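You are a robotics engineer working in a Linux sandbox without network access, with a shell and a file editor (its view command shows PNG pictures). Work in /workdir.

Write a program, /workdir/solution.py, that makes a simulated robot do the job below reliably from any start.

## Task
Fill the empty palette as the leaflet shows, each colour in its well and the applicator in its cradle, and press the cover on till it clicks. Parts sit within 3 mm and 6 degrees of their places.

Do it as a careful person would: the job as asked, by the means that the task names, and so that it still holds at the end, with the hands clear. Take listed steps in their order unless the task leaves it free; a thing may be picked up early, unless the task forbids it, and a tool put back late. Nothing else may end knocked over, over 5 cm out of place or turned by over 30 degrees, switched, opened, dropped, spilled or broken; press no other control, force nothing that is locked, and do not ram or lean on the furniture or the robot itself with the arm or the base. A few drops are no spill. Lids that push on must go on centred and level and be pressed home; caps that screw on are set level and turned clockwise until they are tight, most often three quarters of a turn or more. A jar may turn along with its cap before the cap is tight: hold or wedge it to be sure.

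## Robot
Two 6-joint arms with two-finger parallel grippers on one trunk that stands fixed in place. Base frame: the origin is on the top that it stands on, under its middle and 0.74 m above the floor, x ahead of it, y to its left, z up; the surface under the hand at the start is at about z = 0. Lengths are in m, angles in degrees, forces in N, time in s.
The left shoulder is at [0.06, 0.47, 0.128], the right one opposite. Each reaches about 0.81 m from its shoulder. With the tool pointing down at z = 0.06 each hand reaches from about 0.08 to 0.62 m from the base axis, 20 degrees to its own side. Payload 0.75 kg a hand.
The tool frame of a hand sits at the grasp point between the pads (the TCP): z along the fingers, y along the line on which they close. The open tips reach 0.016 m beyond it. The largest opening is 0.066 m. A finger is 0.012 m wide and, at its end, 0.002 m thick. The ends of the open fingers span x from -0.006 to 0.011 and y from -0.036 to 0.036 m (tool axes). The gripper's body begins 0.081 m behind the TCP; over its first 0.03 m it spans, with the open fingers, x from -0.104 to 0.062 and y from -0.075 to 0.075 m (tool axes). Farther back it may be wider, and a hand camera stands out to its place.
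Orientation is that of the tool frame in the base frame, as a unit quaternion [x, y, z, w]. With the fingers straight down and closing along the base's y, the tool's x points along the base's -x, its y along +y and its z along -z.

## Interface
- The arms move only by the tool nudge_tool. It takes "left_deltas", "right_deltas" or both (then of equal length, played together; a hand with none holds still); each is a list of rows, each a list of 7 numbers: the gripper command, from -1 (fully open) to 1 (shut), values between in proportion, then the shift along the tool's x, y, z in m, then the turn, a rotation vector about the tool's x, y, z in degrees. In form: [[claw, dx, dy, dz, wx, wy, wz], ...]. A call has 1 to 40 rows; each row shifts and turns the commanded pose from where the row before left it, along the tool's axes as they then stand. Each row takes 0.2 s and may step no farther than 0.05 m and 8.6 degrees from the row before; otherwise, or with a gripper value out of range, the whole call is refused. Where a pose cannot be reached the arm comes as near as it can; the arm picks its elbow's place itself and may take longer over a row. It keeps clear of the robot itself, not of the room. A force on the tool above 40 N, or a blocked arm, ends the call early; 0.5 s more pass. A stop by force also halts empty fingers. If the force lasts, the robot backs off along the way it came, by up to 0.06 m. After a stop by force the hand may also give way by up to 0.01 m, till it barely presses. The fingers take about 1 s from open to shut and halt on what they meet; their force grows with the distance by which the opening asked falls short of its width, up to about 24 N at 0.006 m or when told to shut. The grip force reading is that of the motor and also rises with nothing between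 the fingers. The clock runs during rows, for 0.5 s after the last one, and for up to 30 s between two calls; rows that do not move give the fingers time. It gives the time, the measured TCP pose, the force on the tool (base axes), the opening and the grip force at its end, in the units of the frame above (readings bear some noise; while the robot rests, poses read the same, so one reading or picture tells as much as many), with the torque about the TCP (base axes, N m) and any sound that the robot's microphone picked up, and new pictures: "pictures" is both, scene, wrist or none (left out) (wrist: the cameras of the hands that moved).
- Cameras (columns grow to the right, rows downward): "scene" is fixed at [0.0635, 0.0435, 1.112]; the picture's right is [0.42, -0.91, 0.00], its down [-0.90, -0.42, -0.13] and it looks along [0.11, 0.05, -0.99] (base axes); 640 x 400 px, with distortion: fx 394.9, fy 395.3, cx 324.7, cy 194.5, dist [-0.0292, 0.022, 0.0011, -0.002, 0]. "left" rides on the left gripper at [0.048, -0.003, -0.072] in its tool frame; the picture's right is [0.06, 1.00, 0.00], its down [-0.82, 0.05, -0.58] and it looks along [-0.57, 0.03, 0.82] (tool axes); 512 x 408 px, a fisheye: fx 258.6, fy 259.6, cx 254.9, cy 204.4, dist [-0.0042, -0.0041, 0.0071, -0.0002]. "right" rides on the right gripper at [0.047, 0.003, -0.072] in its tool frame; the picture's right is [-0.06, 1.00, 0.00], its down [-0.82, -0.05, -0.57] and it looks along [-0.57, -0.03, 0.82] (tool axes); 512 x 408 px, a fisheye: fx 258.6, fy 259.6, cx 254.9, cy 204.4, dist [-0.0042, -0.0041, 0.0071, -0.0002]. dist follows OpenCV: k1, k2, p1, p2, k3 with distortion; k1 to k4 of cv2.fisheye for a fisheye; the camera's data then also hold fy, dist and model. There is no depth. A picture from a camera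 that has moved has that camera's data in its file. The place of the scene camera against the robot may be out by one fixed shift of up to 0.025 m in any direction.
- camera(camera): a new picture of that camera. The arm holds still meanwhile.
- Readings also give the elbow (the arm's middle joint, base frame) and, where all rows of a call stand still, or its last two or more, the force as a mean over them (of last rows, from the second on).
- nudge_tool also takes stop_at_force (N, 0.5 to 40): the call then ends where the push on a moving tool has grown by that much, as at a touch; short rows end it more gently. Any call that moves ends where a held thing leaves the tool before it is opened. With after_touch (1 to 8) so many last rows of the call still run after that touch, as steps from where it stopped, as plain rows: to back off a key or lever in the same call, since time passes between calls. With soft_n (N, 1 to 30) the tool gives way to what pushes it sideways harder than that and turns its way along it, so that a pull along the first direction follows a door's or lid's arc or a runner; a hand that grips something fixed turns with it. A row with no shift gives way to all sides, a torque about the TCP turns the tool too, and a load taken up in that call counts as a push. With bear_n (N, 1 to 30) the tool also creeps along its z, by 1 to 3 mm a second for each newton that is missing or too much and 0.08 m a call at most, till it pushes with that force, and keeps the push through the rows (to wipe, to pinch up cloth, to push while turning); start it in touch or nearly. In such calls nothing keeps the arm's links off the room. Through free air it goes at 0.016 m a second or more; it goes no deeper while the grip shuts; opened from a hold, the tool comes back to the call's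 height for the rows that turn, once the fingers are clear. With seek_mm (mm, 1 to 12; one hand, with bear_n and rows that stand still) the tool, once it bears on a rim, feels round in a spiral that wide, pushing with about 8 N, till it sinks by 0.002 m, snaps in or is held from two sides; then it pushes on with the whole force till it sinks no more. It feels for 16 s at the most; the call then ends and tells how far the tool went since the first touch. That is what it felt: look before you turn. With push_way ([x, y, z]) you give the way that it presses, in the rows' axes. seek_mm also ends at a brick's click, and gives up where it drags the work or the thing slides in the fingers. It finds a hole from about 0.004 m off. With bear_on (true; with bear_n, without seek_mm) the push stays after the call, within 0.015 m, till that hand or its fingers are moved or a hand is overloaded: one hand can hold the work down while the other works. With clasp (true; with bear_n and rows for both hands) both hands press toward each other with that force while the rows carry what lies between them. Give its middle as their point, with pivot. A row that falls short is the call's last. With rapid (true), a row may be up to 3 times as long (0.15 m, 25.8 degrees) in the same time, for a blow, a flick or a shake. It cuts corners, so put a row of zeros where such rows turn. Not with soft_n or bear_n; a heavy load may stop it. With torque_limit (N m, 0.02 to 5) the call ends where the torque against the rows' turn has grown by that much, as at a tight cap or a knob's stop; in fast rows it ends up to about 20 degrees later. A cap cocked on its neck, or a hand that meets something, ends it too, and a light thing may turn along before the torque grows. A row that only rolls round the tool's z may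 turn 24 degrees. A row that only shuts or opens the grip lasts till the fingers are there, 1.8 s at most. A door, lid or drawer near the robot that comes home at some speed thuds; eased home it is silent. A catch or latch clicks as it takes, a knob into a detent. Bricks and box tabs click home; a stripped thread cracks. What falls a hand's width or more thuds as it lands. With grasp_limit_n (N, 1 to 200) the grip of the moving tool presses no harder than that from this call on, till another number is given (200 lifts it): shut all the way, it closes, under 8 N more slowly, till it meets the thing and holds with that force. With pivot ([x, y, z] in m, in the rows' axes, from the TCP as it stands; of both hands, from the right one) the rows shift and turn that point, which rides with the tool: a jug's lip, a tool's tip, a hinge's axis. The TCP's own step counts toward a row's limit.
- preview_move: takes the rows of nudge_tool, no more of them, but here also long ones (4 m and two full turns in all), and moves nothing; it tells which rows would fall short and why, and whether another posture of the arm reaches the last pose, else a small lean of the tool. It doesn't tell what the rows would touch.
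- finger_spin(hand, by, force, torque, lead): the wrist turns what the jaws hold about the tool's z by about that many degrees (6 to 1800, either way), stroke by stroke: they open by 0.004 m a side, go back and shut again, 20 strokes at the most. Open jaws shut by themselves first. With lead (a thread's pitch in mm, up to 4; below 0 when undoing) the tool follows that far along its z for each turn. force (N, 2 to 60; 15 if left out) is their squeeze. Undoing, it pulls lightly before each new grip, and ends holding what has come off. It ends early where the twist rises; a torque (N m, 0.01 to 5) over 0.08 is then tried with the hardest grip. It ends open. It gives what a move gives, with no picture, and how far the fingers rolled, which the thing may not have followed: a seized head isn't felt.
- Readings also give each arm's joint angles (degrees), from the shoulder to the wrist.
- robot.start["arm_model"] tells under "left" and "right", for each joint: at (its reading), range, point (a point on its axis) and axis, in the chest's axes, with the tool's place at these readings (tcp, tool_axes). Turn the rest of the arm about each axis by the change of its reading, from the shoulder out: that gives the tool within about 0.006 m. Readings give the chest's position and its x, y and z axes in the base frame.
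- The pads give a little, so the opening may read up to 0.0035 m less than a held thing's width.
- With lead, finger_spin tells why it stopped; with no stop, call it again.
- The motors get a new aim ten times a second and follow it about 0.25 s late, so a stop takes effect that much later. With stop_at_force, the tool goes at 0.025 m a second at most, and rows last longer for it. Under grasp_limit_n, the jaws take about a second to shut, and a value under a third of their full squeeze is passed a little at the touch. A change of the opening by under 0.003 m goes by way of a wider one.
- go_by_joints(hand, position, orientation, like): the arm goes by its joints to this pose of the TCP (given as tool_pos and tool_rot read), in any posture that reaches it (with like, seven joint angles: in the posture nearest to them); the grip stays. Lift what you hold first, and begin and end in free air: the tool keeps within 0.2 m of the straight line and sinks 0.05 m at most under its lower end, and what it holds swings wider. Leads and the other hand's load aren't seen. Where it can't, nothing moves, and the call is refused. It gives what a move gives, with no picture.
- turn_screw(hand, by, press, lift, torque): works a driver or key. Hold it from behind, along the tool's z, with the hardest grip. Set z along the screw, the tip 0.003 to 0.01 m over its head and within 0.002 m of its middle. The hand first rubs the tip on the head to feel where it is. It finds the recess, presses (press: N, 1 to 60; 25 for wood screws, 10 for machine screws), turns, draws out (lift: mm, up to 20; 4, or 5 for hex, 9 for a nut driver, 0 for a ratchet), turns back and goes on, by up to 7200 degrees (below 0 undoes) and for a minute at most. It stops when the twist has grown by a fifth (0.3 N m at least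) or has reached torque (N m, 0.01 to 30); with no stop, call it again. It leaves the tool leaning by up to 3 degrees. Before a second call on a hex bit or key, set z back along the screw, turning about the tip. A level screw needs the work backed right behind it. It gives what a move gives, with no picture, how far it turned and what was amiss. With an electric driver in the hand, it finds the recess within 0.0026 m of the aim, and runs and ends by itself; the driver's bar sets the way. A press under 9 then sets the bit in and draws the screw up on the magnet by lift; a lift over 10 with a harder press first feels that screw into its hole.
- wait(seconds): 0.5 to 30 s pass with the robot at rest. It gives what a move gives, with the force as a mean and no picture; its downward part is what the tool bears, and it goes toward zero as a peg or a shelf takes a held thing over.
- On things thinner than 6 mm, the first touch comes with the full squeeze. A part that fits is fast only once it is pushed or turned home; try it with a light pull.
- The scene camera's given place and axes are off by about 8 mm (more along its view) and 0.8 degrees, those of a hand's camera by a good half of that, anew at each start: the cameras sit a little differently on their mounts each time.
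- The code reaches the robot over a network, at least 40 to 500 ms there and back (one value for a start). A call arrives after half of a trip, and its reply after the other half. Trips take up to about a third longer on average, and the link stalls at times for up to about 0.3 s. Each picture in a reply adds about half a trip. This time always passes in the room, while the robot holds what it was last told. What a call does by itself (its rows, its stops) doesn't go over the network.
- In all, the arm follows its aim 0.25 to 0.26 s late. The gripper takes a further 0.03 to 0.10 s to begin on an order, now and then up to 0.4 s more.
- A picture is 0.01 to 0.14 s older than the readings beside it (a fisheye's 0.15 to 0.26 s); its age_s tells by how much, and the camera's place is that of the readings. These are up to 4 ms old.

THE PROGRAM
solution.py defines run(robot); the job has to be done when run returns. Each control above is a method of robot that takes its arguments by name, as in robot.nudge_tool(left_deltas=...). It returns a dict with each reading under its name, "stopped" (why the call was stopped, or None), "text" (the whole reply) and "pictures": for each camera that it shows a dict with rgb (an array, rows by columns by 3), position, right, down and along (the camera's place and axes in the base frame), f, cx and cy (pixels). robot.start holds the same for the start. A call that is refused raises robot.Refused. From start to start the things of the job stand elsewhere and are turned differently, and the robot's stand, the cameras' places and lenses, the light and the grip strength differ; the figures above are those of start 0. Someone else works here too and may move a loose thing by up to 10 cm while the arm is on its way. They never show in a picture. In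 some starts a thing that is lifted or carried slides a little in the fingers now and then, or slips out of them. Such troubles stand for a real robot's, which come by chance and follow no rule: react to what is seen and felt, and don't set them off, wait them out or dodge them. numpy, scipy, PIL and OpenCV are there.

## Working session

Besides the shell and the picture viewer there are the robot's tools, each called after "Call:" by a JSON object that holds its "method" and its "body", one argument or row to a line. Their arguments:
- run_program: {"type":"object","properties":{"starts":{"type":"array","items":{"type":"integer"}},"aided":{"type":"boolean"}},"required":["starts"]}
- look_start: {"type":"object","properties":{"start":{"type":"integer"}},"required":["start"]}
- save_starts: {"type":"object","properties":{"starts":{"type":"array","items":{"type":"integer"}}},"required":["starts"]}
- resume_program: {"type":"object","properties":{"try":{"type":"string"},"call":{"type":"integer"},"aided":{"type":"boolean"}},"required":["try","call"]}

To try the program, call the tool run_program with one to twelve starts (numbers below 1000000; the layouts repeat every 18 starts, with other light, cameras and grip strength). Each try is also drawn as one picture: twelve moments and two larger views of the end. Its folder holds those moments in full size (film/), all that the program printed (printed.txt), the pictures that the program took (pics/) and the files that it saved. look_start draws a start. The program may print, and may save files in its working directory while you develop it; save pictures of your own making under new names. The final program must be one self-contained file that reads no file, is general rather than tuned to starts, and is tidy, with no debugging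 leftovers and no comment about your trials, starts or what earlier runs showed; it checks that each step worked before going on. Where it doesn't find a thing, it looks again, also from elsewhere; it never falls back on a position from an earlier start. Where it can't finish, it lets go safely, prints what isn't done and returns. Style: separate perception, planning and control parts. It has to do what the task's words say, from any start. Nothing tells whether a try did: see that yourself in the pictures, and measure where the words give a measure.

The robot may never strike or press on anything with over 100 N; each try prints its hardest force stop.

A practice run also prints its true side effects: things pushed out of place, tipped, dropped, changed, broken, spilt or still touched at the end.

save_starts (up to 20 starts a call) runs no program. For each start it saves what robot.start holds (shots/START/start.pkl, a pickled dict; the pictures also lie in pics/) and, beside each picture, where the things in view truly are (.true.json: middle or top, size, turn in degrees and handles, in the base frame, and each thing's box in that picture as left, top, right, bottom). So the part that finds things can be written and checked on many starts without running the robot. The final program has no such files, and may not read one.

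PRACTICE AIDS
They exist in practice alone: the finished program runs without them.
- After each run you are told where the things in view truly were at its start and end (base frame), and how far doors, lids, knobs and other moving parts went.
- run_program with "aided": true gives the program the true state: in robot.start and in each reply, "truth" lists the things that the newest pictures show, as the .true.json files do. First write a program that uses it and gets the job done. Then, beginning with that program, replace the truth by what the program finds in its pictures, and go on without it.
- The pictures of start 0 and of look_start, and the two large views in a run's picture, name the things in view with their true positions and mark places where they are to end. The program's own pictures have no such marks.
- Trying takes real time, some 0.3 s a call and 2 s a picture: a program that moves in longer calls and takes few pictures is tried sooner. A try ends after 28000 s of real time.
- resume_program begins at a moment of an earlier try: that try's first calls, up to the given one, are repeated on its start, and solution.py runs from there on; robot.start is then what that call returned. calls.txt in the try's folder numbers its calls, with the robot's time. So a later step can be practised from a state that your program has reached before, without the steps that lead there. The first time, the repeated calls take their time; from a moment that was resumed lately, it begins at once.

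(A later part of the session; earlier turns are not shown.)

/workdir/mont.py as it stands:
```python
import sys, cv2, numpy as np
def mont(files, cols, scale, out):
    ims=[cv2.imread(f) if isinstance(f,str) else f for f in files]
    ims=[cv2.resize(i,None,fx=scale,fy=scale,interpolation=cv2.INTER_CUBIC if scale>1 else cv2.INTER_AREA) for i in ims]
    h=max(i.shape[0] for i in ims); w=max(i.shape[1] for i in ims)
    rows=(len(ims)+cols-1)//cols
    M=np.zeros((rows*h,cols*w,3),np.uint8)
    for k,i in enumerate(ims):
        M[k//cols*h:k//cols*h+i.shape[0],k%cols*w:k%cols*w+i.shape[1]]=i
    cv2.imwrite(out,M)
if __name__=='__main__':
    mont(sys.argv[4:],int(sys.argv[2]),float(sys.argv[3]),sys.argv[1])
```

View /workdir/v/a.png

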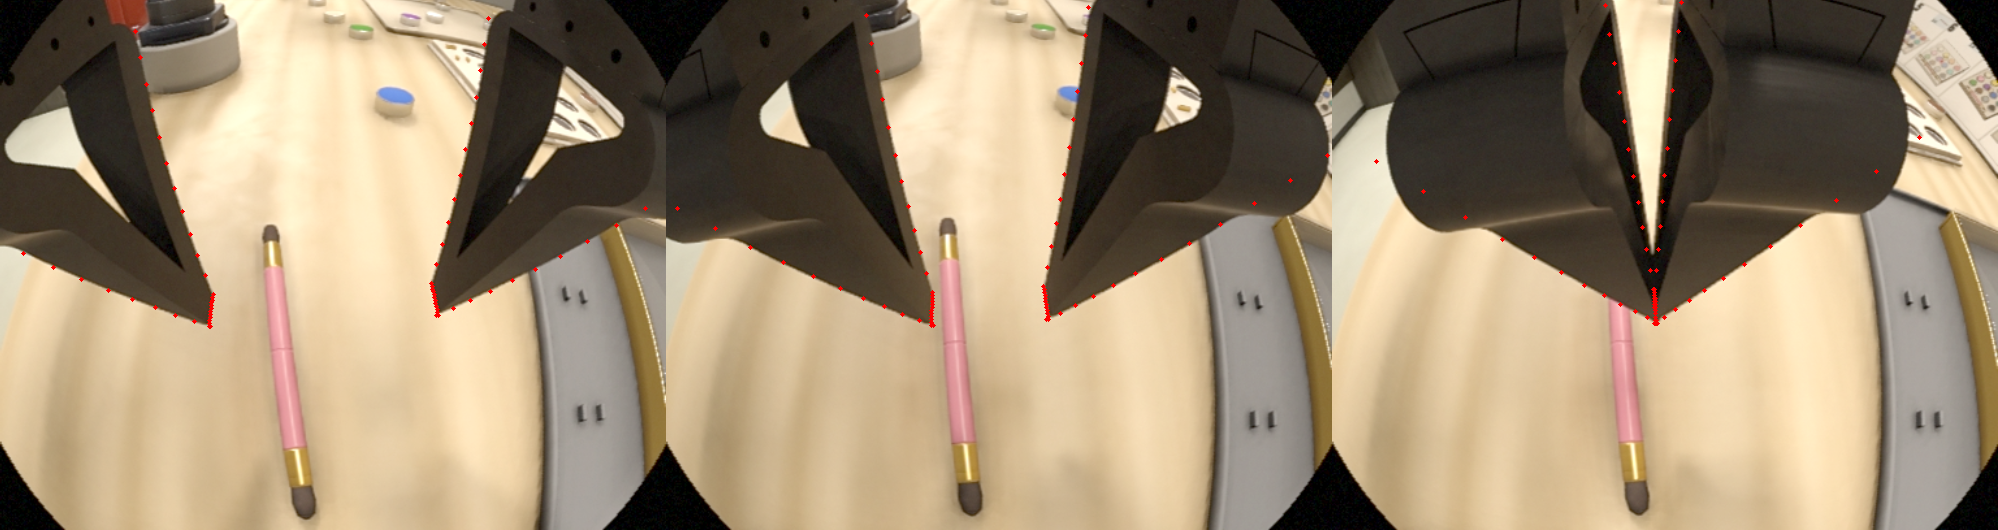

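```bash
mkdir -p /workdir/src; cd /workdir/src; cat > a_head.py <<'E'
"""Fill an eyeshadow palette as its leaflet shows, add the applicator and press the cover on.

The arms are soft and their readings are off by centimetres, so every grasp and every placing is
steered by the hand cameras. The palette doubles as the target on which the arms are calibrated.

Parts: geometry, the kit's dimensions, perception, planning, control, the job.
Lengths are in metres; angles are in radians unless a name or comment says degrees.
"""
from dataclasses import dataclass, field
from itertools import product

import cv2
import numpy as np
from scipy.optimize import linear_sum_assignment
from scipy.spatial.transform import Rotation

# ----------------------------------------------------------------------------------------------
# Geometry
# ----------------------------------------------------------------------------------------------

UP = np.array([0.0, 0.0, 1.0])
inv = np.linalg.inv
norm = np.linalg.norm


def rigid(rotation=None, position=(0, 0, 0)):
    pose = np.eye(4)
    if rotation is not None:
        left, _, right = np.linalg.svd(rotation)
        pose[:3, :3] = left @ right
    pose[:3, 3] = position
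    return pose


def twist(vector):
    """The pose with shift vector[:3] and rotation vector vector[3:]."""
    pose = np.eye(4)
    pose[:3, :3] = cv2.Rodrigues(np.array(vector[3:6], float))[0]
    pose[:3, 3] = vector[:3]
    return pose


def untwist(pose):
    return np.r_[pose[:3, 3], Rotation.from_matrix(pose[:3, :3]).as_rotvec()]


def flat(x, y, yaw, z=0.0):
    """The pose of a thing that lies level."""
    return twist([x, y, z, 0, 0, yaw])


def shifted(pose, shift):
    return twist([*shift, 0, 0, 0]) @ pose


def carry(pose, points):
    return np.asarray(points, float) @ pose[:3, :3].T + pose[:3, 3]


def gap(goal, pose):
    """Shift and rotation vector, in base axes, that lead from pose to goal."""
    turn = Rotation.from_matrix(goal[:3, :3] @ pose[:3, :3].T).as_rotvec()
    return np.r_[goal[:3, 3] - pose[:3, 3], turn]


def heading(vector):
    return np.arctan2(vector[1], vector[0])


def wrap(angle, period=2 * np.pi):
    return (angle + period / 2) % period - period / 2


def unit(vectors):
    return vectors / (norm(vectors, axis=-1, keepdims=True) + 1e-12)


def ring(count):
    angles = np.arange(count) * 2 * np.pi / count
    return np.c_[np.cos(angles), np.sin(angles), np.zeros(count)]


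def along(start, end, shares):
    return np.asarray(start, float) + np.outer(shares, np.subtract(end, start))


def jacobian(function, x, step=1e-6):
    value = function(x)
    return value, np.stack([(function(x + step * e) - value) / step for e in np.eye(len(x))], 1)


def robust_fit(residuals, spread, scales):
    """Gauss-Newton from zero with Cauchy weights, one step for each of the scales.

    spread is the prior deviation of each parameter. Gives the parameters, the residuals and
    the information matrix.
    """
    prior = np.diag(1.0 / np.square(spread))
    x = np.zeros(len(spread))
    for scale in scales:
        error, slope = jacobian(residuals, x)
        weighted = slope / (1 + (error / scale) ** 2)[:, None] / scale ** 2
        information = slope.T @ weighted + prior
        x = x - np.linalg.solve(information, weighted.T @ error + prior @ x)
    return x, residuals(x), information


# ----------------------------------------------------------------------------------------------
# Dimensions of the kit and of the hand
# ----------------------------------------------------------------------------------------------

PAN_RADIUS, PAN_HEIGHT, POWDER_RADIUS = 0.015, 0.013, 0.0140
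TRAY_FLOOR = 0.004

# The palette's frame: origin under its middle, x along the rows, the cradle towards -y.
# The wells are numbered in reading order, which is also the order of the leaflet's steps.
DECK_Z, FLOOR_Z = 0.012, 0.008
WELL_RADIUS, INLAY_RADIUS = 0.0154, 0.0138
WELLS = np.array([[(column - 1.5) * 0.046, 0.0103 + (1 - row) * 0.042, 0.0]
                  for row in range(3) for column in range(4)])
PALETTE_HALF = np.array([0.100, 0.082])
CRADLE = np.array([0.0, -0.0645, 0.0])

# The edges that bound a finger as its camera sees it: tool frame, y counted from the pad.
TIP_Z = 0.016
FINGER_EDGES = [((-0.0069, 0.0005, 0.012), (-0.0168, 0.0034, -0.013)),
                ((-0.0032, 0.0001, TIP_Z), (0.0032, 0.0, TIP_Z)),
                ((0.0060, 0.0008, 0.0128), (0.0107, 0.0103, -0.0096))]
FINGER_OUTLINE = [(0.0054, 0, TIP_Z), (-0.0054, 0, TIP_Z), (-0.040, 0.003, -0.070),
                  (-0.030, 0.080, -0.080), (0.018, 0.080, -0.040), (0.016, 0.028, -0.026),
                  (0.013, 0.015, -0.021)]
FULL_OPENING = 0.066

E
cat > b_see.py <<'E'

# ----------------------------------------------------------------------------------------------
# Perception: pictures and edges
# ----------------------------------------------------------------------------------------------

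def sample(image, pixels):
    grid = np.asarray(pixels, np.float32)
    shape = grid.shape[:-1]
    if grid.size == 0:
        return np.zeros(shape + image.shape[2:], image.dtype)
    grid = grid.reshape(-1, shape[-1] if shape else 1, 2)
    values = cv2.remap(image, grid[..., 0], grid[..., 1], cv2.INTER_LINEAR)
    return values.reshape(shape + image.shape[2:])


class Picture:
    """A hand camera's picture, the camera's pose and a mask of what the hand leaves in view."""

    def __init__(self, shot, pose):
        self.rgb = cv2.GaussianBlur(shot["rgb"].astype(np.float32), (0, 0), 0.5)
        self.grey = self.rgb.mean(2)
        self.pose = pose
        self.focal = np.array([shot["f"], shot["fy"]], float)
        self.middle = np.array([shot["cx"], shot["cy"]], float)
        self.lens = np.r_[np.asarray(shot["dist"], float)[3::-1], 1.0]
        self.clear = np.zeros(self.grey.shape, np.float32)
        cv2.circle(self.clear, tuple(self.middle.astype(int).tolist()), int(shot["f"]), 1.0, -1)
        self.clear[:3] = self.clear[-3:] = self.clear[:, :3] = self.clear[:, -3:] = 0

    @property
    def eye(self):
        return self.pose[:3, 3]

    def pixels(self, points):
        local = (np.asarray(points, float) - self.eye) @ self.pose[:3, :3]
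        radius = norm(local[..., :2], axis=-1, keepdims=True) + 1e-12
        angle = np.minimum(np.arctan2(radius, local[..., 2:]), 1.9)
        bent = angle * np.polyval(self.lens, angle ** 2)
        return self.middle + self.focal * local[..., :2] * bent / radius

    def rays(self, pixels):
        plane = (np.asarray(pixels, float) - self.middle) / self.focal
        bent = norm(plane, axis=-1, keepdims=True) + 1e-12
        angle = bent
        for _ in range(4):
            angle = bent / np.polyval(self.lens, angle ** 2)
        return np.concatenate([plane / bent * np.sin(angle), np.cos(angle)], -1) @ self.pose[:3, :3].T

    def shows(self, pixels):
        return sample(self.clear, pixels) > 0.99

    def colours(self, points):
        """Colours at these points, NaN where they are out of view."""
        pixels = self.pixels(points)
        return np.where(self.shows(pixels)[..., None], sample(self.rgb, pixels), np.nan)

    def hide(self, points, margin=4, convex=True):
        outline = np.round(self.pixels(points)).astype(np.int32)
        outline = cv2.convexHull(outline) if convex else outline
        cv2.fillPoly(self.clear, [outline], 0.0)
        cv2.polylines(self.clear, [outline], True, 0.0, 2 * margin)

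    def hide_fingers(self, tool, opening):
        corners = np.array(FINGER_OUTLINE) + [0, opening / 2, 0]
        outline = np.vstack([along(a, b, np.arange(8) / 8)
                             for a, b in zip(corners, np.roll(corners, -1, 0))])
        for side in (1, -1):
            self.hide(carry(tool, outline * [1, side, 1]), convex=False)

    def chart(self, frame, half, step):
        """The x-y plane of frame seen square on: colours, where they are valid, and the points."""
        x, y = np.meshgrid(*(np.arange(-h, h + step / 2, step) for h in half))
        points = carry(frame, np.stack([x, y, 0 * x], -1))
        pixels = self.pixels(points)
        return sample(self.rgb, pixels), self.shows(pixels), points


def meet_plane(frame, eye, rays, z):
    """Where rays from eye meet the planes at height z of frame, as x and y in that frame."""
    origin = (eye - frame[:3, 3]) @ frame[:3, :3]
    ways = rays @ frame[:3, :3]
    return origin[:2] + ways[:, :2] * ((z - origin[2]) / ways[:, 2])[:, None]


def first_edges(picture, starts, ends, signal=None, share=0.3, floor=3.0):
    """The first marked edge on each line from starts to ends (pixels), and which lines have one.

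    With a signal image an edge is a rise of it; without, any change of colour.
    """
    count = int(np.clip(2 * norm(ends - starts, axis=1).max(), 8, 160))
    step = (ends - starts) / count
    path = starts[:, None] + np.arange(count + 1)[None, :, None] * step[:, None]
    half = 0.6 * unit(step)[:, None]
    if signal is None:
        change = norm(sample(picture.rgb, path + half) - sample(picture.rgb, path - half), axis=2) / 1.7
    else:
        change = sample(signal, path + half) - sample(signal, path - half)
    change = change * np.logical_and.accumulate(picture.shows(path), axis=1)
    before, here, after = change[:, :-2], change[:, 1:-1], change[:, 2:]
    least = np.maximum(share * change.max(1, keepdims=True), floor)
    peaks = (here >= before) & (here > after) & (here > least) & (after != 0)
    line, index = np.arange(len(starts)), peaks.argmax(1)
    a, b, c = before[line, index], here[line, index], after[line, index]
    place = index + 1 + np.clip(0.5 * (a - c) / np.minimum(a - 2 * b + c, -1e-6), -0.5, 0.5)
    return starts + place[:, None] * step, peaks.any(1)


def locate_camera_on_hand(shots, opening, nominal):
    """The camera's pose in the tool frame, from the outline of the fingers in its pictures."""
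    picture = Picture({**shots[0], "rgb": np.max([s["rgb"] for s in shots], 0)}, nominal)
    shares = np.linspace(0, 1, 14)
    edges = [(along(a, b, shares) + [0, opening / 2, 0]) * [1, side, 1]
             for side in (1, -1) for a, b in FINGER_EDGES]
    inner = np.repeat([[0.002, side * (opening / 2 + 0.005), 0.0] for side in (1, -1)], 3 * len(shares), 0)
    points = np.vstack(edges)
    tangents = np.vstack([np.gradient(picture.pixels(edge), axis=0) for edge in edges])
    normals = unit(tangents[:, ::-1] * [1, -1])
    normals *= np.sign(np.sum((picture.pixels(points) - picture.pixels(inner)) * normals, 1))[:, None]

    shifts = np.array(list(product(np.arange(-0.018, 0.0181, 0.0015), repeat=3)))
    pixels = picture.pixels(points[None] - shifts[:, None])
    shade = np.log(picture.grey + 10)
    contrast = sample(shade, pixels + 3 * normals) - sample(shade, pixels - 3 * normals)
    picture.pose = shifted(nominal, shifts[np.minimum(contrast, 0.8).sum(1).argmax()])

    for reach in (5, 3):
        start, pixels = picture.pose, picture.pixels(points)
        found, valid = first_edges(picture, pixels - reach * normals, pixels + reach * normals,
                                   picture.grey, share=0.8)

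        def misfit(x):
            picture.pose = start @ twist(x)
            return np.sum((picture.pixels(points) - found) * normals, 1)[valid]

        _, error, _ = robust_fit(misfit, [0.01] * 3 + [0.002] * 3, (2, 1, 0.5, 0.5))
    return picture.pose if np.sum(np.abs(error) < 1) > 0.6 * len(points) else None


# ----------------------------------------------------------------------------------------------
# Perception: pans and wells
# ----------------------------------------------------------------------------------------------

def disc_outline(picture, frame, radius, span, signal=None, count=40):
    """Rays to the edge of the disc around frame's origin, sought within span times its radius.

    Also gives how much of that edge should be in view.
    """
    starts, rim, ends = (picture.pixels(carry(frame, ring(count) * radius * s)) for s in (span[0], 1, span[1]))
    found, valid = first_edges(picture, starts, ends, signal)
    return picture.rays(found[valid]), np.mean(picture.shows(starts) & picture.shows(rim))


@dataclass
class Disc:
    """A pan's top or an empty well as one picture shows it."""
    centre: np.ndarray
    support: float
    colour: np.ndarray = None
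    surround: np.ndarray = None
    distance: float = 0.0


def fit_disc(picture, frame, spread, radius=POWDER_RADIUS, spans=((0.15, 1.7), (0.6, 1.35), (0.78, 1.22))):
    """Move frame onto the disc near its origin; spread is the prior deviation of the pose."""
    pixel = norm(frame[:3, 3] - picture.eye) / picture.focal[0]
    for span in spans:
        rays, _ = disc_outline(picture, frame, radius, span)
        if len(rays) < 12:
            return frame, 0.0

        def misfit(x):
            return norm(meet_plane(frame @ twist(x), picture.eye, rays, 0.0), axis=1) - radius

        wide = 0.15 * radius * (span[1] - span[0])
        x, error, _ = robust_fit(misfit, spread, np.geomspace(wide, max(0.25 * wide, 0.4 * pixel), 4))
        frame = frame @ twist(x)
    return frame, np.sum(np.abs(error) < max(0.9 * pixel, 0.0005)) / 40


def measure_disc(picture, centre, height_spread):
    """The level disc of a pan's size near centre, or None."""
    frame, support = fit_disc(picture, rigid(None, centre), [0.01, 0.01, height_spread, 1e-4, 1e-4, 1e-4])
    inside = picture.colours(carry(frame, np.vstack([ring(12) * r for r in (0.003, 0.006, 0.009)])))
    around = picture.colours(carry(frame, ring(32) * 0.034 - PAN_HEIGHT * UP))
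    inside, around = inside[~np.isnan(inside[:, 0])], around[~np.isnan(around[:, 0])]
    if support < 0.45 or len(inside) < 24 or len(around) < 8:
        return None
    colour = np.median(inside, 0)
    if np.percentile(norm(inside - colour, axis=1), 75) > 8 + 0.14 * norm(colour):
        return None
    return Disc(frame[:3, 3], support, colour, np.median(around, 0), norm(frame[:3, 3] - picture.eye))


def roundness(image, valid, radius):
    """How strongly each pixel is ringed by an edge at this radius (pixels) around a plain middle."""
    shade = np.log(cv2.GaussianBlur(image, (0, 0), 0.7) + 25)
    gx, gy = (cv2.Sobel(shade, cv2.CV_32F, *order, scale=1 / 8) for order in ((1, 0), (0, 1)))
    size = valid.shape[::-1]
    valid = cv2.erode(valid.astype(np.float32), np.ones((5, 5), np.uint8))

    def fetch(values, offset):
        return cv2.warpAffine(values, np.c_[np.eye(2), -offset], size)

    rims = []
    for way in ring(16)[:, :2]:
        edge = norm(gx * np.float32(way[0]) + gy * np.float32(way[1]), axis=2) * valid
        rims.append(np.max([fetch(edge, way * radius * s) for s in (0.9, 1.0, 1.12)], 0))
    core = cv2.getStructuringElement(cv2.MORPH_ELLIPSE, (int(0.6 * radius) * 2 + 1,) * 2).astype(np.float32)
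    busy = cv2.filter2D(np.sqrt(np.sum(gx ** 2 + gy ** 2, 2)), -1, core / core.sum())
    return (np.sort(rims, 0)[2:8].mean(0) - busy) * valid


def peaks_of(score, least, apart):
    best = cv2.dilate(score, np.ones((2 * apart + 1,) * 2, np.uint8))
    rows, columns = np.nonzero((score == best) & (score > least))
    order = np.argsort(-score[rows, columns])[:60]
    return list(zip(rows[order], columns[order]))


def find_discs(picture, around, reach):
    """All pans and wells that the picture shows within reach of a point on the table."""
    step = 0.0015
    image, valid, points = picture.chart(flat(*around[:2], 0, 0.015), (reach, reach), step)
    valid &= norm(points[..., :2] - picture.eye[:2], axis=2) < 2.2 * picture.eye[2]
    discs = []
    for place in peaks_of(roundness(image, valid, POWDER_RADIUS / step), 0.012, 8):
        disc = measure_disc(picture, points[place], 0.002)
        if disc and all(norm(disc.centre - other.centre) > 0.02 for other in discs):
            discs.append(disc)
    return discs


def find_palette(picture, discs):
    """The palette's level pose from the lattice that its wells or pans form, or None."""
    centres = np.array([disc.centre[:2] for disc in discs]).reshape(-1, 2)
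    best, best_score = None, 0.0
    for first, second in product(centres, repeat=2):
        if not 0.040 < norm(second - first) < 0.052:
            continue
        for well in WELLS[np.arange(12) % 4 < 3]:
            pose = flat(*first, heading(second - first)) @ flat(*-well[:2], 0)
            for limit in (0.012, 0.009):
                apart = norm(carry(pose, WELLS)[:, None, :2] - centres, axis=2)
                hit = apart.min(1) < limit
                if hit.sum() < 7:
                    break
                model, seen = (p[:, 0] + 1j * p[:, 1] for p in (WELLS[hit], centres[apart.argmin(1)[hit]]))
                turn = np.angle(np.vdot(model - model.mean(), seen - seen.mean()))
                origin = seen.mean() - model.mean() * np.exp(1j * turn)
                pose = flat(origin.real, origin.imag, turn)
            else:
                score = np.sum(1 - (apart.min(1)[hit] / 0.012) ** 2)
                if hit.reshape(3, 4).any(0).all() and hit.reshape(3, 4).any(1).all() and score > best_score:
                    best, best_score = pose, score
    if best is None:
        return None
    options = [best, best @ flat(0, 2 * WELLS[4, 1], np.pi)]
    likeness = [cradle_likeness(picture, option) for option in options]
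    return options[int(np.argmax(likeness))] if abs(likeness[0] - likeness[1]) > 0.15 else None


def cradle_likeness(picture, palette):
    """The share of the strip where the cradle would be that has the deck's colour."""
    between = (WELLS.reshape(3, 4, 3)[:2, :3] + WELLS.reshape(3, 4, 3)[1:, 1:]).reshape(-1, 3) / 2
    strip = [(x, y, 0) for x in np.linspace(-0.088, 0.088, 23) for y in (-0.0645, -0.070, -0.074)]
    deck, strip = (picture.colours(carry(palette, np.array(p) + DECK_Z * UP)) for p in (between, strip))
    deck, strip = deck[~np.isnan(deck[:, 0])], strip[~np.isnan(strip[:, 0])]
    if len(deck) == 0 or len(strip) < 20:
        return np.nan
    ratio = np.log((strip + 5) / (np.median(deck, 0) + 5))
    return np.mean((np.abs(ratio[:, 0] - ratio[:, 2]) < 0.07) & (np.abs(ratio[:, 1]) < 0.3))


def fit_palette(picture, guess, filled):
    """The palette's pose near guess from the outlines of its wells and pans, or None.

    filled tells for each well whether it holds a pan. Also gives the fit's information matrix.
    """
    tops = WELLS + np.where(filled, FLOOR_Z + PAN_HEIGHT, (FLOOR_Z + DECK_Z) / 2)[:, None] * UP
    pose = guess
    for span, scales in (((0.1, 1.9), (4e-3, 2e-3, 1e-3)), ((0.45, 1.4), (1e-3, 6e-4, 4e-4)),
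                         ((0.65, 1.25), (4e-4, 3e-4, 3e-4))):
        outlines = [disc_outline(picture, pose @ rigid(None, top), POWDER_RADIUS, span,
                                 None if full else picture.grey) for top, full in zip(tops, filled)]
        rays = np.vstack([outline[0] for outline in outlines])
        owner = np.repeat(np.arange(12), [len(outline[0]) for outline in outlines])
        if len(rays) < 50:
            return None

        def misfit(x):
            moved = pose @ twist(x)

            def beyond(z, radius):
                return norm(meet_plane(moved, picture.eye, rays, z) - WELLS[owner, :2], axis=1) - radius

            well = np.maximum(beyond(FLOOR_Z, INLAY_RADIUS), beyond(DECK_Z, WELL_RADIUS))
            return np.where(filled[owner], beyond(FLOOR_Z + PAN_HEIGHT, POWDER_RADIUS), well)

        x, error, information = robust_fit(misfit, [0.02] * 3 + [0.1] * 3, np.repeat(scales, 2))
        pose = pose @ twist(x)
    in_view = np.array([outline[1] for outline in outlines])
    support = np.bincount(owner, np.abs(error) < 0.0011, 12) / 40
    expected = in_view > 0.6
    if expected.sum() < 3 or np.mean(support[expected] > 0.45 * in_view[expected]) < 0.8:
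        return None
    return pose, information

E
cd ..; cat > dev.py <<'E'
import os
os.environ['OMP_NUM_THREADS']='1';os.environ['OPENBLAS_NUM_THREADS']='1'
import glob,pickle,sys,time,json
import numpy as np
np.set_printoptions(precision=4, suppress=True, linewidth=200)
exec(compile(''.join(open(f).read() for f in sorted(glob.glob('/workdir/src/[a-y]_*.py'))),'sol','exec'))
from mont import mont
def camT(p): return rigid(np.array([p['right'],p['down'],p['along']],float).T,p['position'])
def toolT(r,h): return rigid(Rotation.from_quat(r[h+'_tool_rot']).as_matrix(),r[h+'_tool_pos'])
def show(pic,pts=(),scale=1,col=(0,0,255),mask=True):
    im=pic.rgb[...,::-1].copy()
    if mask: im[pic.clear<.5]=im[pic.clear<.5]*.6+[50,0,0]
    im=cv2.resize(im.astype(np.uint8),None,fx=scale,fy=scale,interpolation=cv2.INTER_CUBIC)
    for q in np.reshape(pts,(-1,2)):
        if np.isfinite(q).all(): cv2.circle(im,tuple(np.round((q+.5)*scale-.5).astype(int).tolist()),1,col,-1)
    return cv2.rotate(im,cv2.ROTATE_180)
E
cat > t1.py <<'E'
from dev import *
ims=[]
for run in ('004_start1','004_start12'):
    L=pickle.load(open(f'runs/{run}/log.pkl','rb'))
    TT={t['name']:t for t in L[0]['r']['truth']};t=TT['empty palette'];Tp=flat(*t['centre'][:2],np.radians(t['yaw']))
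    for h in('left','right'):
        E=[e for e in L[1:] if e['tag']=='survey' and e['h']==h]
        r=E[0]['r'];nom=inv(toolT(r,h))@camT(r['pictures'][h]);t0=time.time()
        X=locate_camera_on_hand([e['r']['pictures'][h] for e in E[:3]],r[h+'_opening'],nom);print(run,h,np.round((X-nom)[:3,3]*1e3,1),np.degrees(untwist(inv(nom)@X)[3:]).round(2),time.time()-t0)
        for e in E+[e for e in L[1:] if e['tag']=='pal' and e['h']==h][:2]:
            r=e['r'];T=toolT(r,h);pic=Picture(r['pictures'][h],T@X);pic.hide_fingers(T,r[h+'_opening']);t0=time.time()
            D=find_discs(pic,pic.eye+.1*pic.pose[:3,2],0.4);t1=time.time();P=find_palette(pic,D);t2=time.time();F=None if P is None else fit_palette(pic,P,np.zeros(12,bool))
            print(' ',e['tag'],len(D),None if P is None else untwist(inv(Tp)@P).round(3),None if F is None else untwist(inv(Tp)@F[0]).round(3),round(t1-t0,2),round(t2-t1,2),round(time.time()-t2,2))
            if run=='004_start1':ims.append(show(pic,[pic.pixels(d.centre+ring(16)*.014) for d in D]))
mont(ims[:12],4,1,'v/a.png')
E
python3 t1.py
```

```text
004_start1 left [  0.8   1.1 -12.2] [-0.14  0.03  0.15] 0.30748844146728516
  survey 38 [ 0.003  0.013  0.     0.     0.    -0.039] [0.006 0.016 0.001 0.045 0.004 0.004] 0.43 0.04 0.03
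  survey 12 None None 0.31 0.0 0.0
  survey 23 None None 0.31 0.01 0.0
  survey 23 None None 0.44 0.03 0.0
  survey 7 None None 0.24 0.0 0.0
  survey 34 [0.005 0.014 0.    0.    0.    0.001] [ 0.006  0.014 -0.004  0.03   0.014  0.016] 0.45 0.04 0.03
  pal 14 [0.008 0.008 0.    0.    0.    0.012] [ 0.007  0.008 -0.006  0.04   0.013  0.008] 0.36 0.01 0.03
  pal 13 [0.009 0.008 0.    0.    0.    0.015] [ 0.007  0.007 -0.006  0.043  0.012  0.009] 0.36 0.01 0.03
004_start1 right [ 2.5  3.6 -0.3] [-0.09 -0.1   0.17] 0.2248988151550293
  survey 30 [-0.    0.02  0.    0.    0.    0.03] [ 0.     0.02   0.001  0.037 -0.026 -0.001] 0.4 0.04 0.03
  survey 30 None None 0.41 0.02 0.0
  survey 28 [ 0.001  0.017  0.     0.     0.    -0.015] [ 0.001  0.017 -0.006  0.05  -0.025 -0.014] 0.41 0.03 0.03
  pal 24 None None 0.36 0.01 0.0
  pal 19 [-0.004  0.011  0.     0.     0.     0.006] [-0.003  0.011 -0.004  0.05  -0.028  0.012] 0.33 0.02 0.03
004_start12 left [-2.7  4.9  3.1] [0.04 0.1  0.31] 0.24018287658691406
  survey 38 [-0.001 -0.003  0.     0.     0.    -0.033] [-0.006  0.003 -0.001 -0.011  0.013 -0.013] 0.4 0.03 0.03
  survey 17 None None 0.27 0.0 0.0
  survey 25 None None 0.31 0.01 0.0
  survey 27 None None 0.39 0.02 0.0
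  survey 7 None None 0.25 0.0 0.0
  survey 35 [-0.01   0.001  0.     0.     0.    -0.015] [-0.01   0.001 -0.002 -0.027  0.024 -0.003] 0.45 0.03 0.03
  pal 20 [-0.008  0.003  0.     0.     0.    -0.008] [-0.007  0.001 -0.003 -0.017  0.016 -0.009] 0.37 0.02 0.03
  pal 16 [-0.008  0.002  0.     0.     0.    -0.01 ] [-0.007  0.    -0.004 -0.019  0.016 -0.01 ] 0.35 0.02 0.03
004_start12 right [  0.7   3.6 -12.6] [-0.11 -0.05 -0.58] 0.24149632453918457
  survey 30 [-0.014  0.008  0.     0.     0.     0.066] [-0.018  0.006 -0.005  0.063  0.055  0.029] 0.38 0.03 0.03
  survey 21 None None 0.38 0.01 0.0
  survey 30 [-0.017  0.011  0.     0.     0.     0.014] [-0.019  0.011 -0.007  0.048  0.057  0.014] 0.47 0.03 0.03
  pal 20 None None 0.41 0.01 0.0
  pal 24 [-0.011  0.004  0.     0.     0.     0.037] [-0.011  0.005 -0.007  0.058  0.052  0.039] 0.41 0.03 0.03
```

View /workdir/v/a.png

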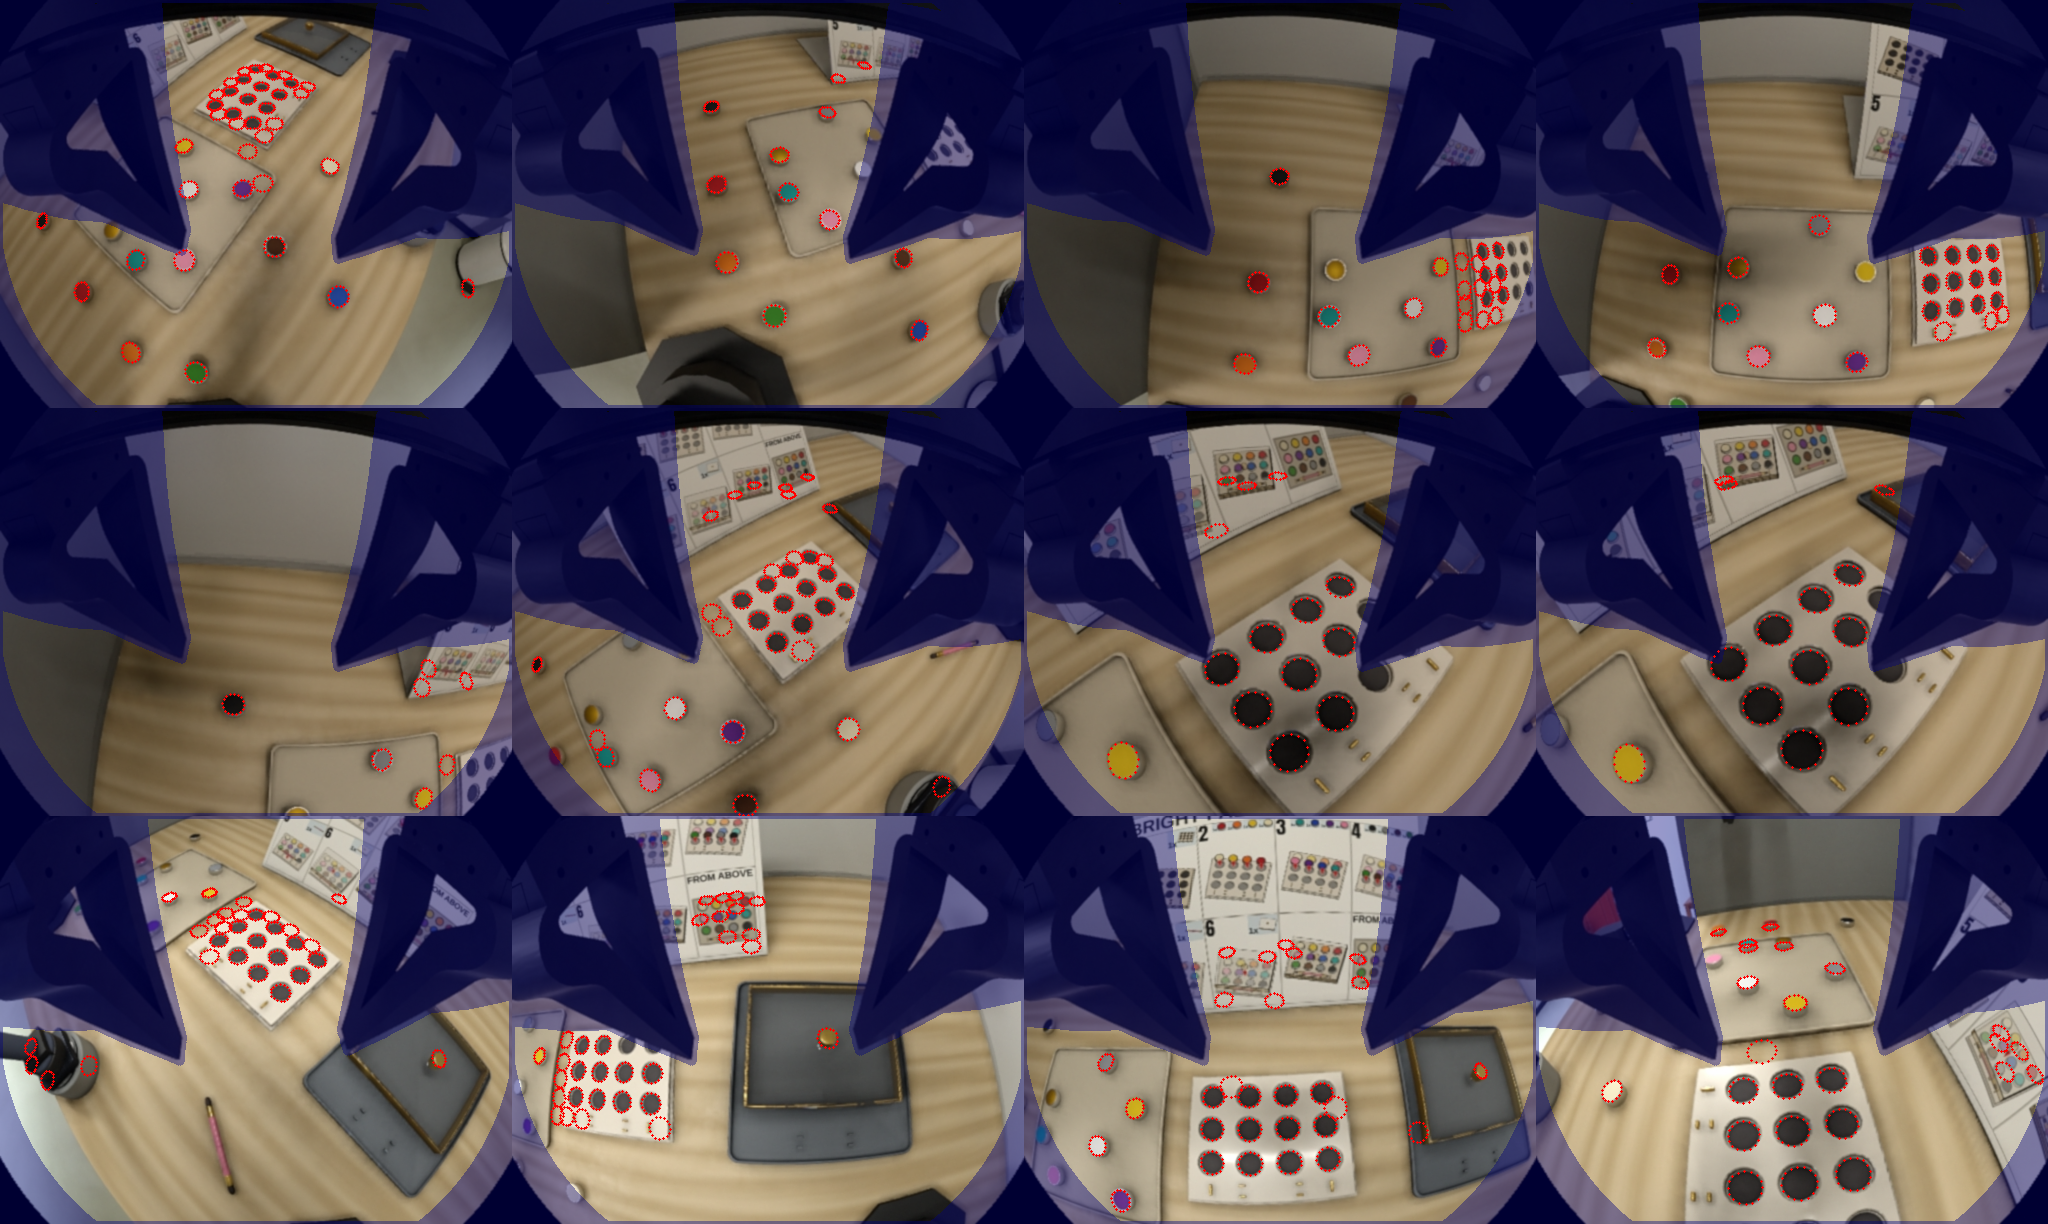

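```bash
cd /workdir; ls; ls src runs; cat src/a_head.py
```

```text
D.pkl
Ts.pkl
Ts2.pkl
dev.py
e1.py
e2.py
explib.py
g1.py
g2.py
g3.py
g4.py
g5.py
g6.py
g7.py
geo.py
mont.py
pics
runs
shots
solution.py
src
start0
t1.py
trk.py
trk2.py
truth.py
v
runs:
002_start1
003_start0
004_start1
004_start12

src:
a_head.py
b_see.py
"""Fill an eyeshadow palette as its leaflet shows, add the applicator and press the cover on.

The arms are soft and their readings are off by centimetres, so every grasp and every placing is
steered by the hand cameras. The palette doubles as the target on which the arms are calibrated.

Parts: geometry, the kit's dimensions, perception, planning, control, the job.
Lengths are in metres; angles are in radians unless a name or comment says degrees.
"""
from dataclasses import dataclass, field
from itertools import product

import cv2
import numpy as np
from scipy.optimize import linear_sum_assignment
from scipy.spatial.transform import Rotation

# ----------------------------------------------------------------------------------------------
# Geometry
# ----------------------------------------------------------------------------------------------

UP = np.array([0.0, 0.0, 1.0])
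inv = np.linalg.inv
norm = np.linalg.norm


def rigid(rotation=None, position=(0, 0, 0)):
    pose = np.eye(4)
    if rotation is not None:
        left, _, right = np.linalg.svd(rotation)
        pose[:3, :3] = left @ right
    pose[:3, 3] = position
    return pose


def twist(vector):
    """The pose with shift vector[:3] and rotation vector vector[3:]."""
    pose = np.eye(4)
    pose[:3, :3] = cv2.Rodrigues(np.array(vector[3:6], float))[0]
    pose[:3, 3] = vector[:3]
    return pose


def untwist(pose):
    return np.r_[pose[:3, 3], Rotation.from_matrix(pose[:3, :3]).as_rotvec()]


def flat(x, y, yaw, z=0.0):
    """The pose of a thing that lies level."""
    return twist([x, y, z, 0, 0, yaw])


def shifted(pose, shift):
    return twist([*shift, 0, 0, 0]) @ pose


def carry(pose, points):
    return np.asarray(points, float) @ pose[:3, :3].T + pose[:3, 3]


def gap(goal, pose):
    """Shift and rotation vector, in base axes, that lead from pose to goal."""
    turn = Rotation.from_matrix(goal[:3, :3] @ pose[:3, :3].T).as_rotvec()
    return np.r_[goal[:3, 3] - pose[:3, 3], turn]


def heading(vector):
    return np.arctan2(vector[1], vector[0])


def wrap(angle, period=2 * np.pi):
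    return (angle + period / 2) % period - period / 2


def unit(vectors):
    return vectors / (norm(vectors, axis=-1, keepdims=True) + 1e-12)


def ring(count):
    angles = np.arange(count) * 2 * np.pi / count
    return np.c_[np.cos(angles), np.sin(angles), np.zeros(count)]


def along(start, end, shares):
    return np.asarray(start, float) + np.outer(shares, np.subtract(end, start))


def jacobian(function, x, step=1e-6):
    value = function(x)
    return value, np.stack([(function(x + step * e) - value) / step for e in np.eye(len(x))], 1)


def robust_fit(residuals, spread, scales):
    """Gauss-Newton from zero with Cauchy weights, one step for each of the scales.

    spread is the prior deviation of each parameter. Gives the parameters, the residuals and
    the information matrix.
    """
    prior = np.diag(1.0 / np.square(spread))
    x = np.zeros(len(spread))
    for scale in scales:
        error, slope = jacobian(residuals, x)
        weighted = slope / (1 + (error / scale) ** 2)[:, None] / scale ** 2
        information = slope.T @ weighted + prior
        x = x - np.linalg.solve(information, weighted.T @ error + prior @ x)
    return x, residuals(x), information


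# ----------------------------------------------------------------------------------------------
# Dimensions of the kit and of the hand
# ----------------------------------------------------------------------------------------------

PAN_RADIUS, PAN_HEIGHT, POWDER_RADIUS = 0.015, 0.013, 0.0140
TRAY_FLOOR = 0.004

# The palette's frame: origin under its middle, x along the rows, the cradle towards -y.
# The wells are numbered in reading order, which is also the order of the leaflet's steps.
DECK_Z, FLOOR_Z = 0.012, 0.008
WELL_RADIUS, INLAY_RADIUS = 0.0154, 0.0138
WELLS = np.array([[(column - 1.5) * 0.046, 0.0103 + (1 - row) * 0.042, 0.0]
                  for row in range(3) for column in range(4)])
PALETTE_HALF = np.array([0.100, 0.082])
CRADLE = np.array([0.0, -0.0645, 0.0])

# The edges that bound a finger as its camera sees it: tool frame, y counted from the pad.
TIP_Z = 0.016
FINGER_EDGES = [((-0.0069, 0.0005, 0.012), (-0.0168, 0.0034, -0.013)),
                ((-0.0032, 0.0001, TIP_Z), (0.0032, 0.0, TIP_Z)),
                ((0.0060, 0.0008, 0.0128), (0.0107, 0.0103, -0.0096))]
FINGER_OUTLINE = [(0.0054, 0, TIP_Z), (-0.0054, 0, TIP_Z), (-0.040, 0.003, -0.070),
                  (-0.030, 0.080, -0.080), (0.018, 0.080, -0.040), (0.016, 0.028, -0.026),
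                  (0.013, 0.015, -0.021)]
FULL_OPENING = 0.066
```

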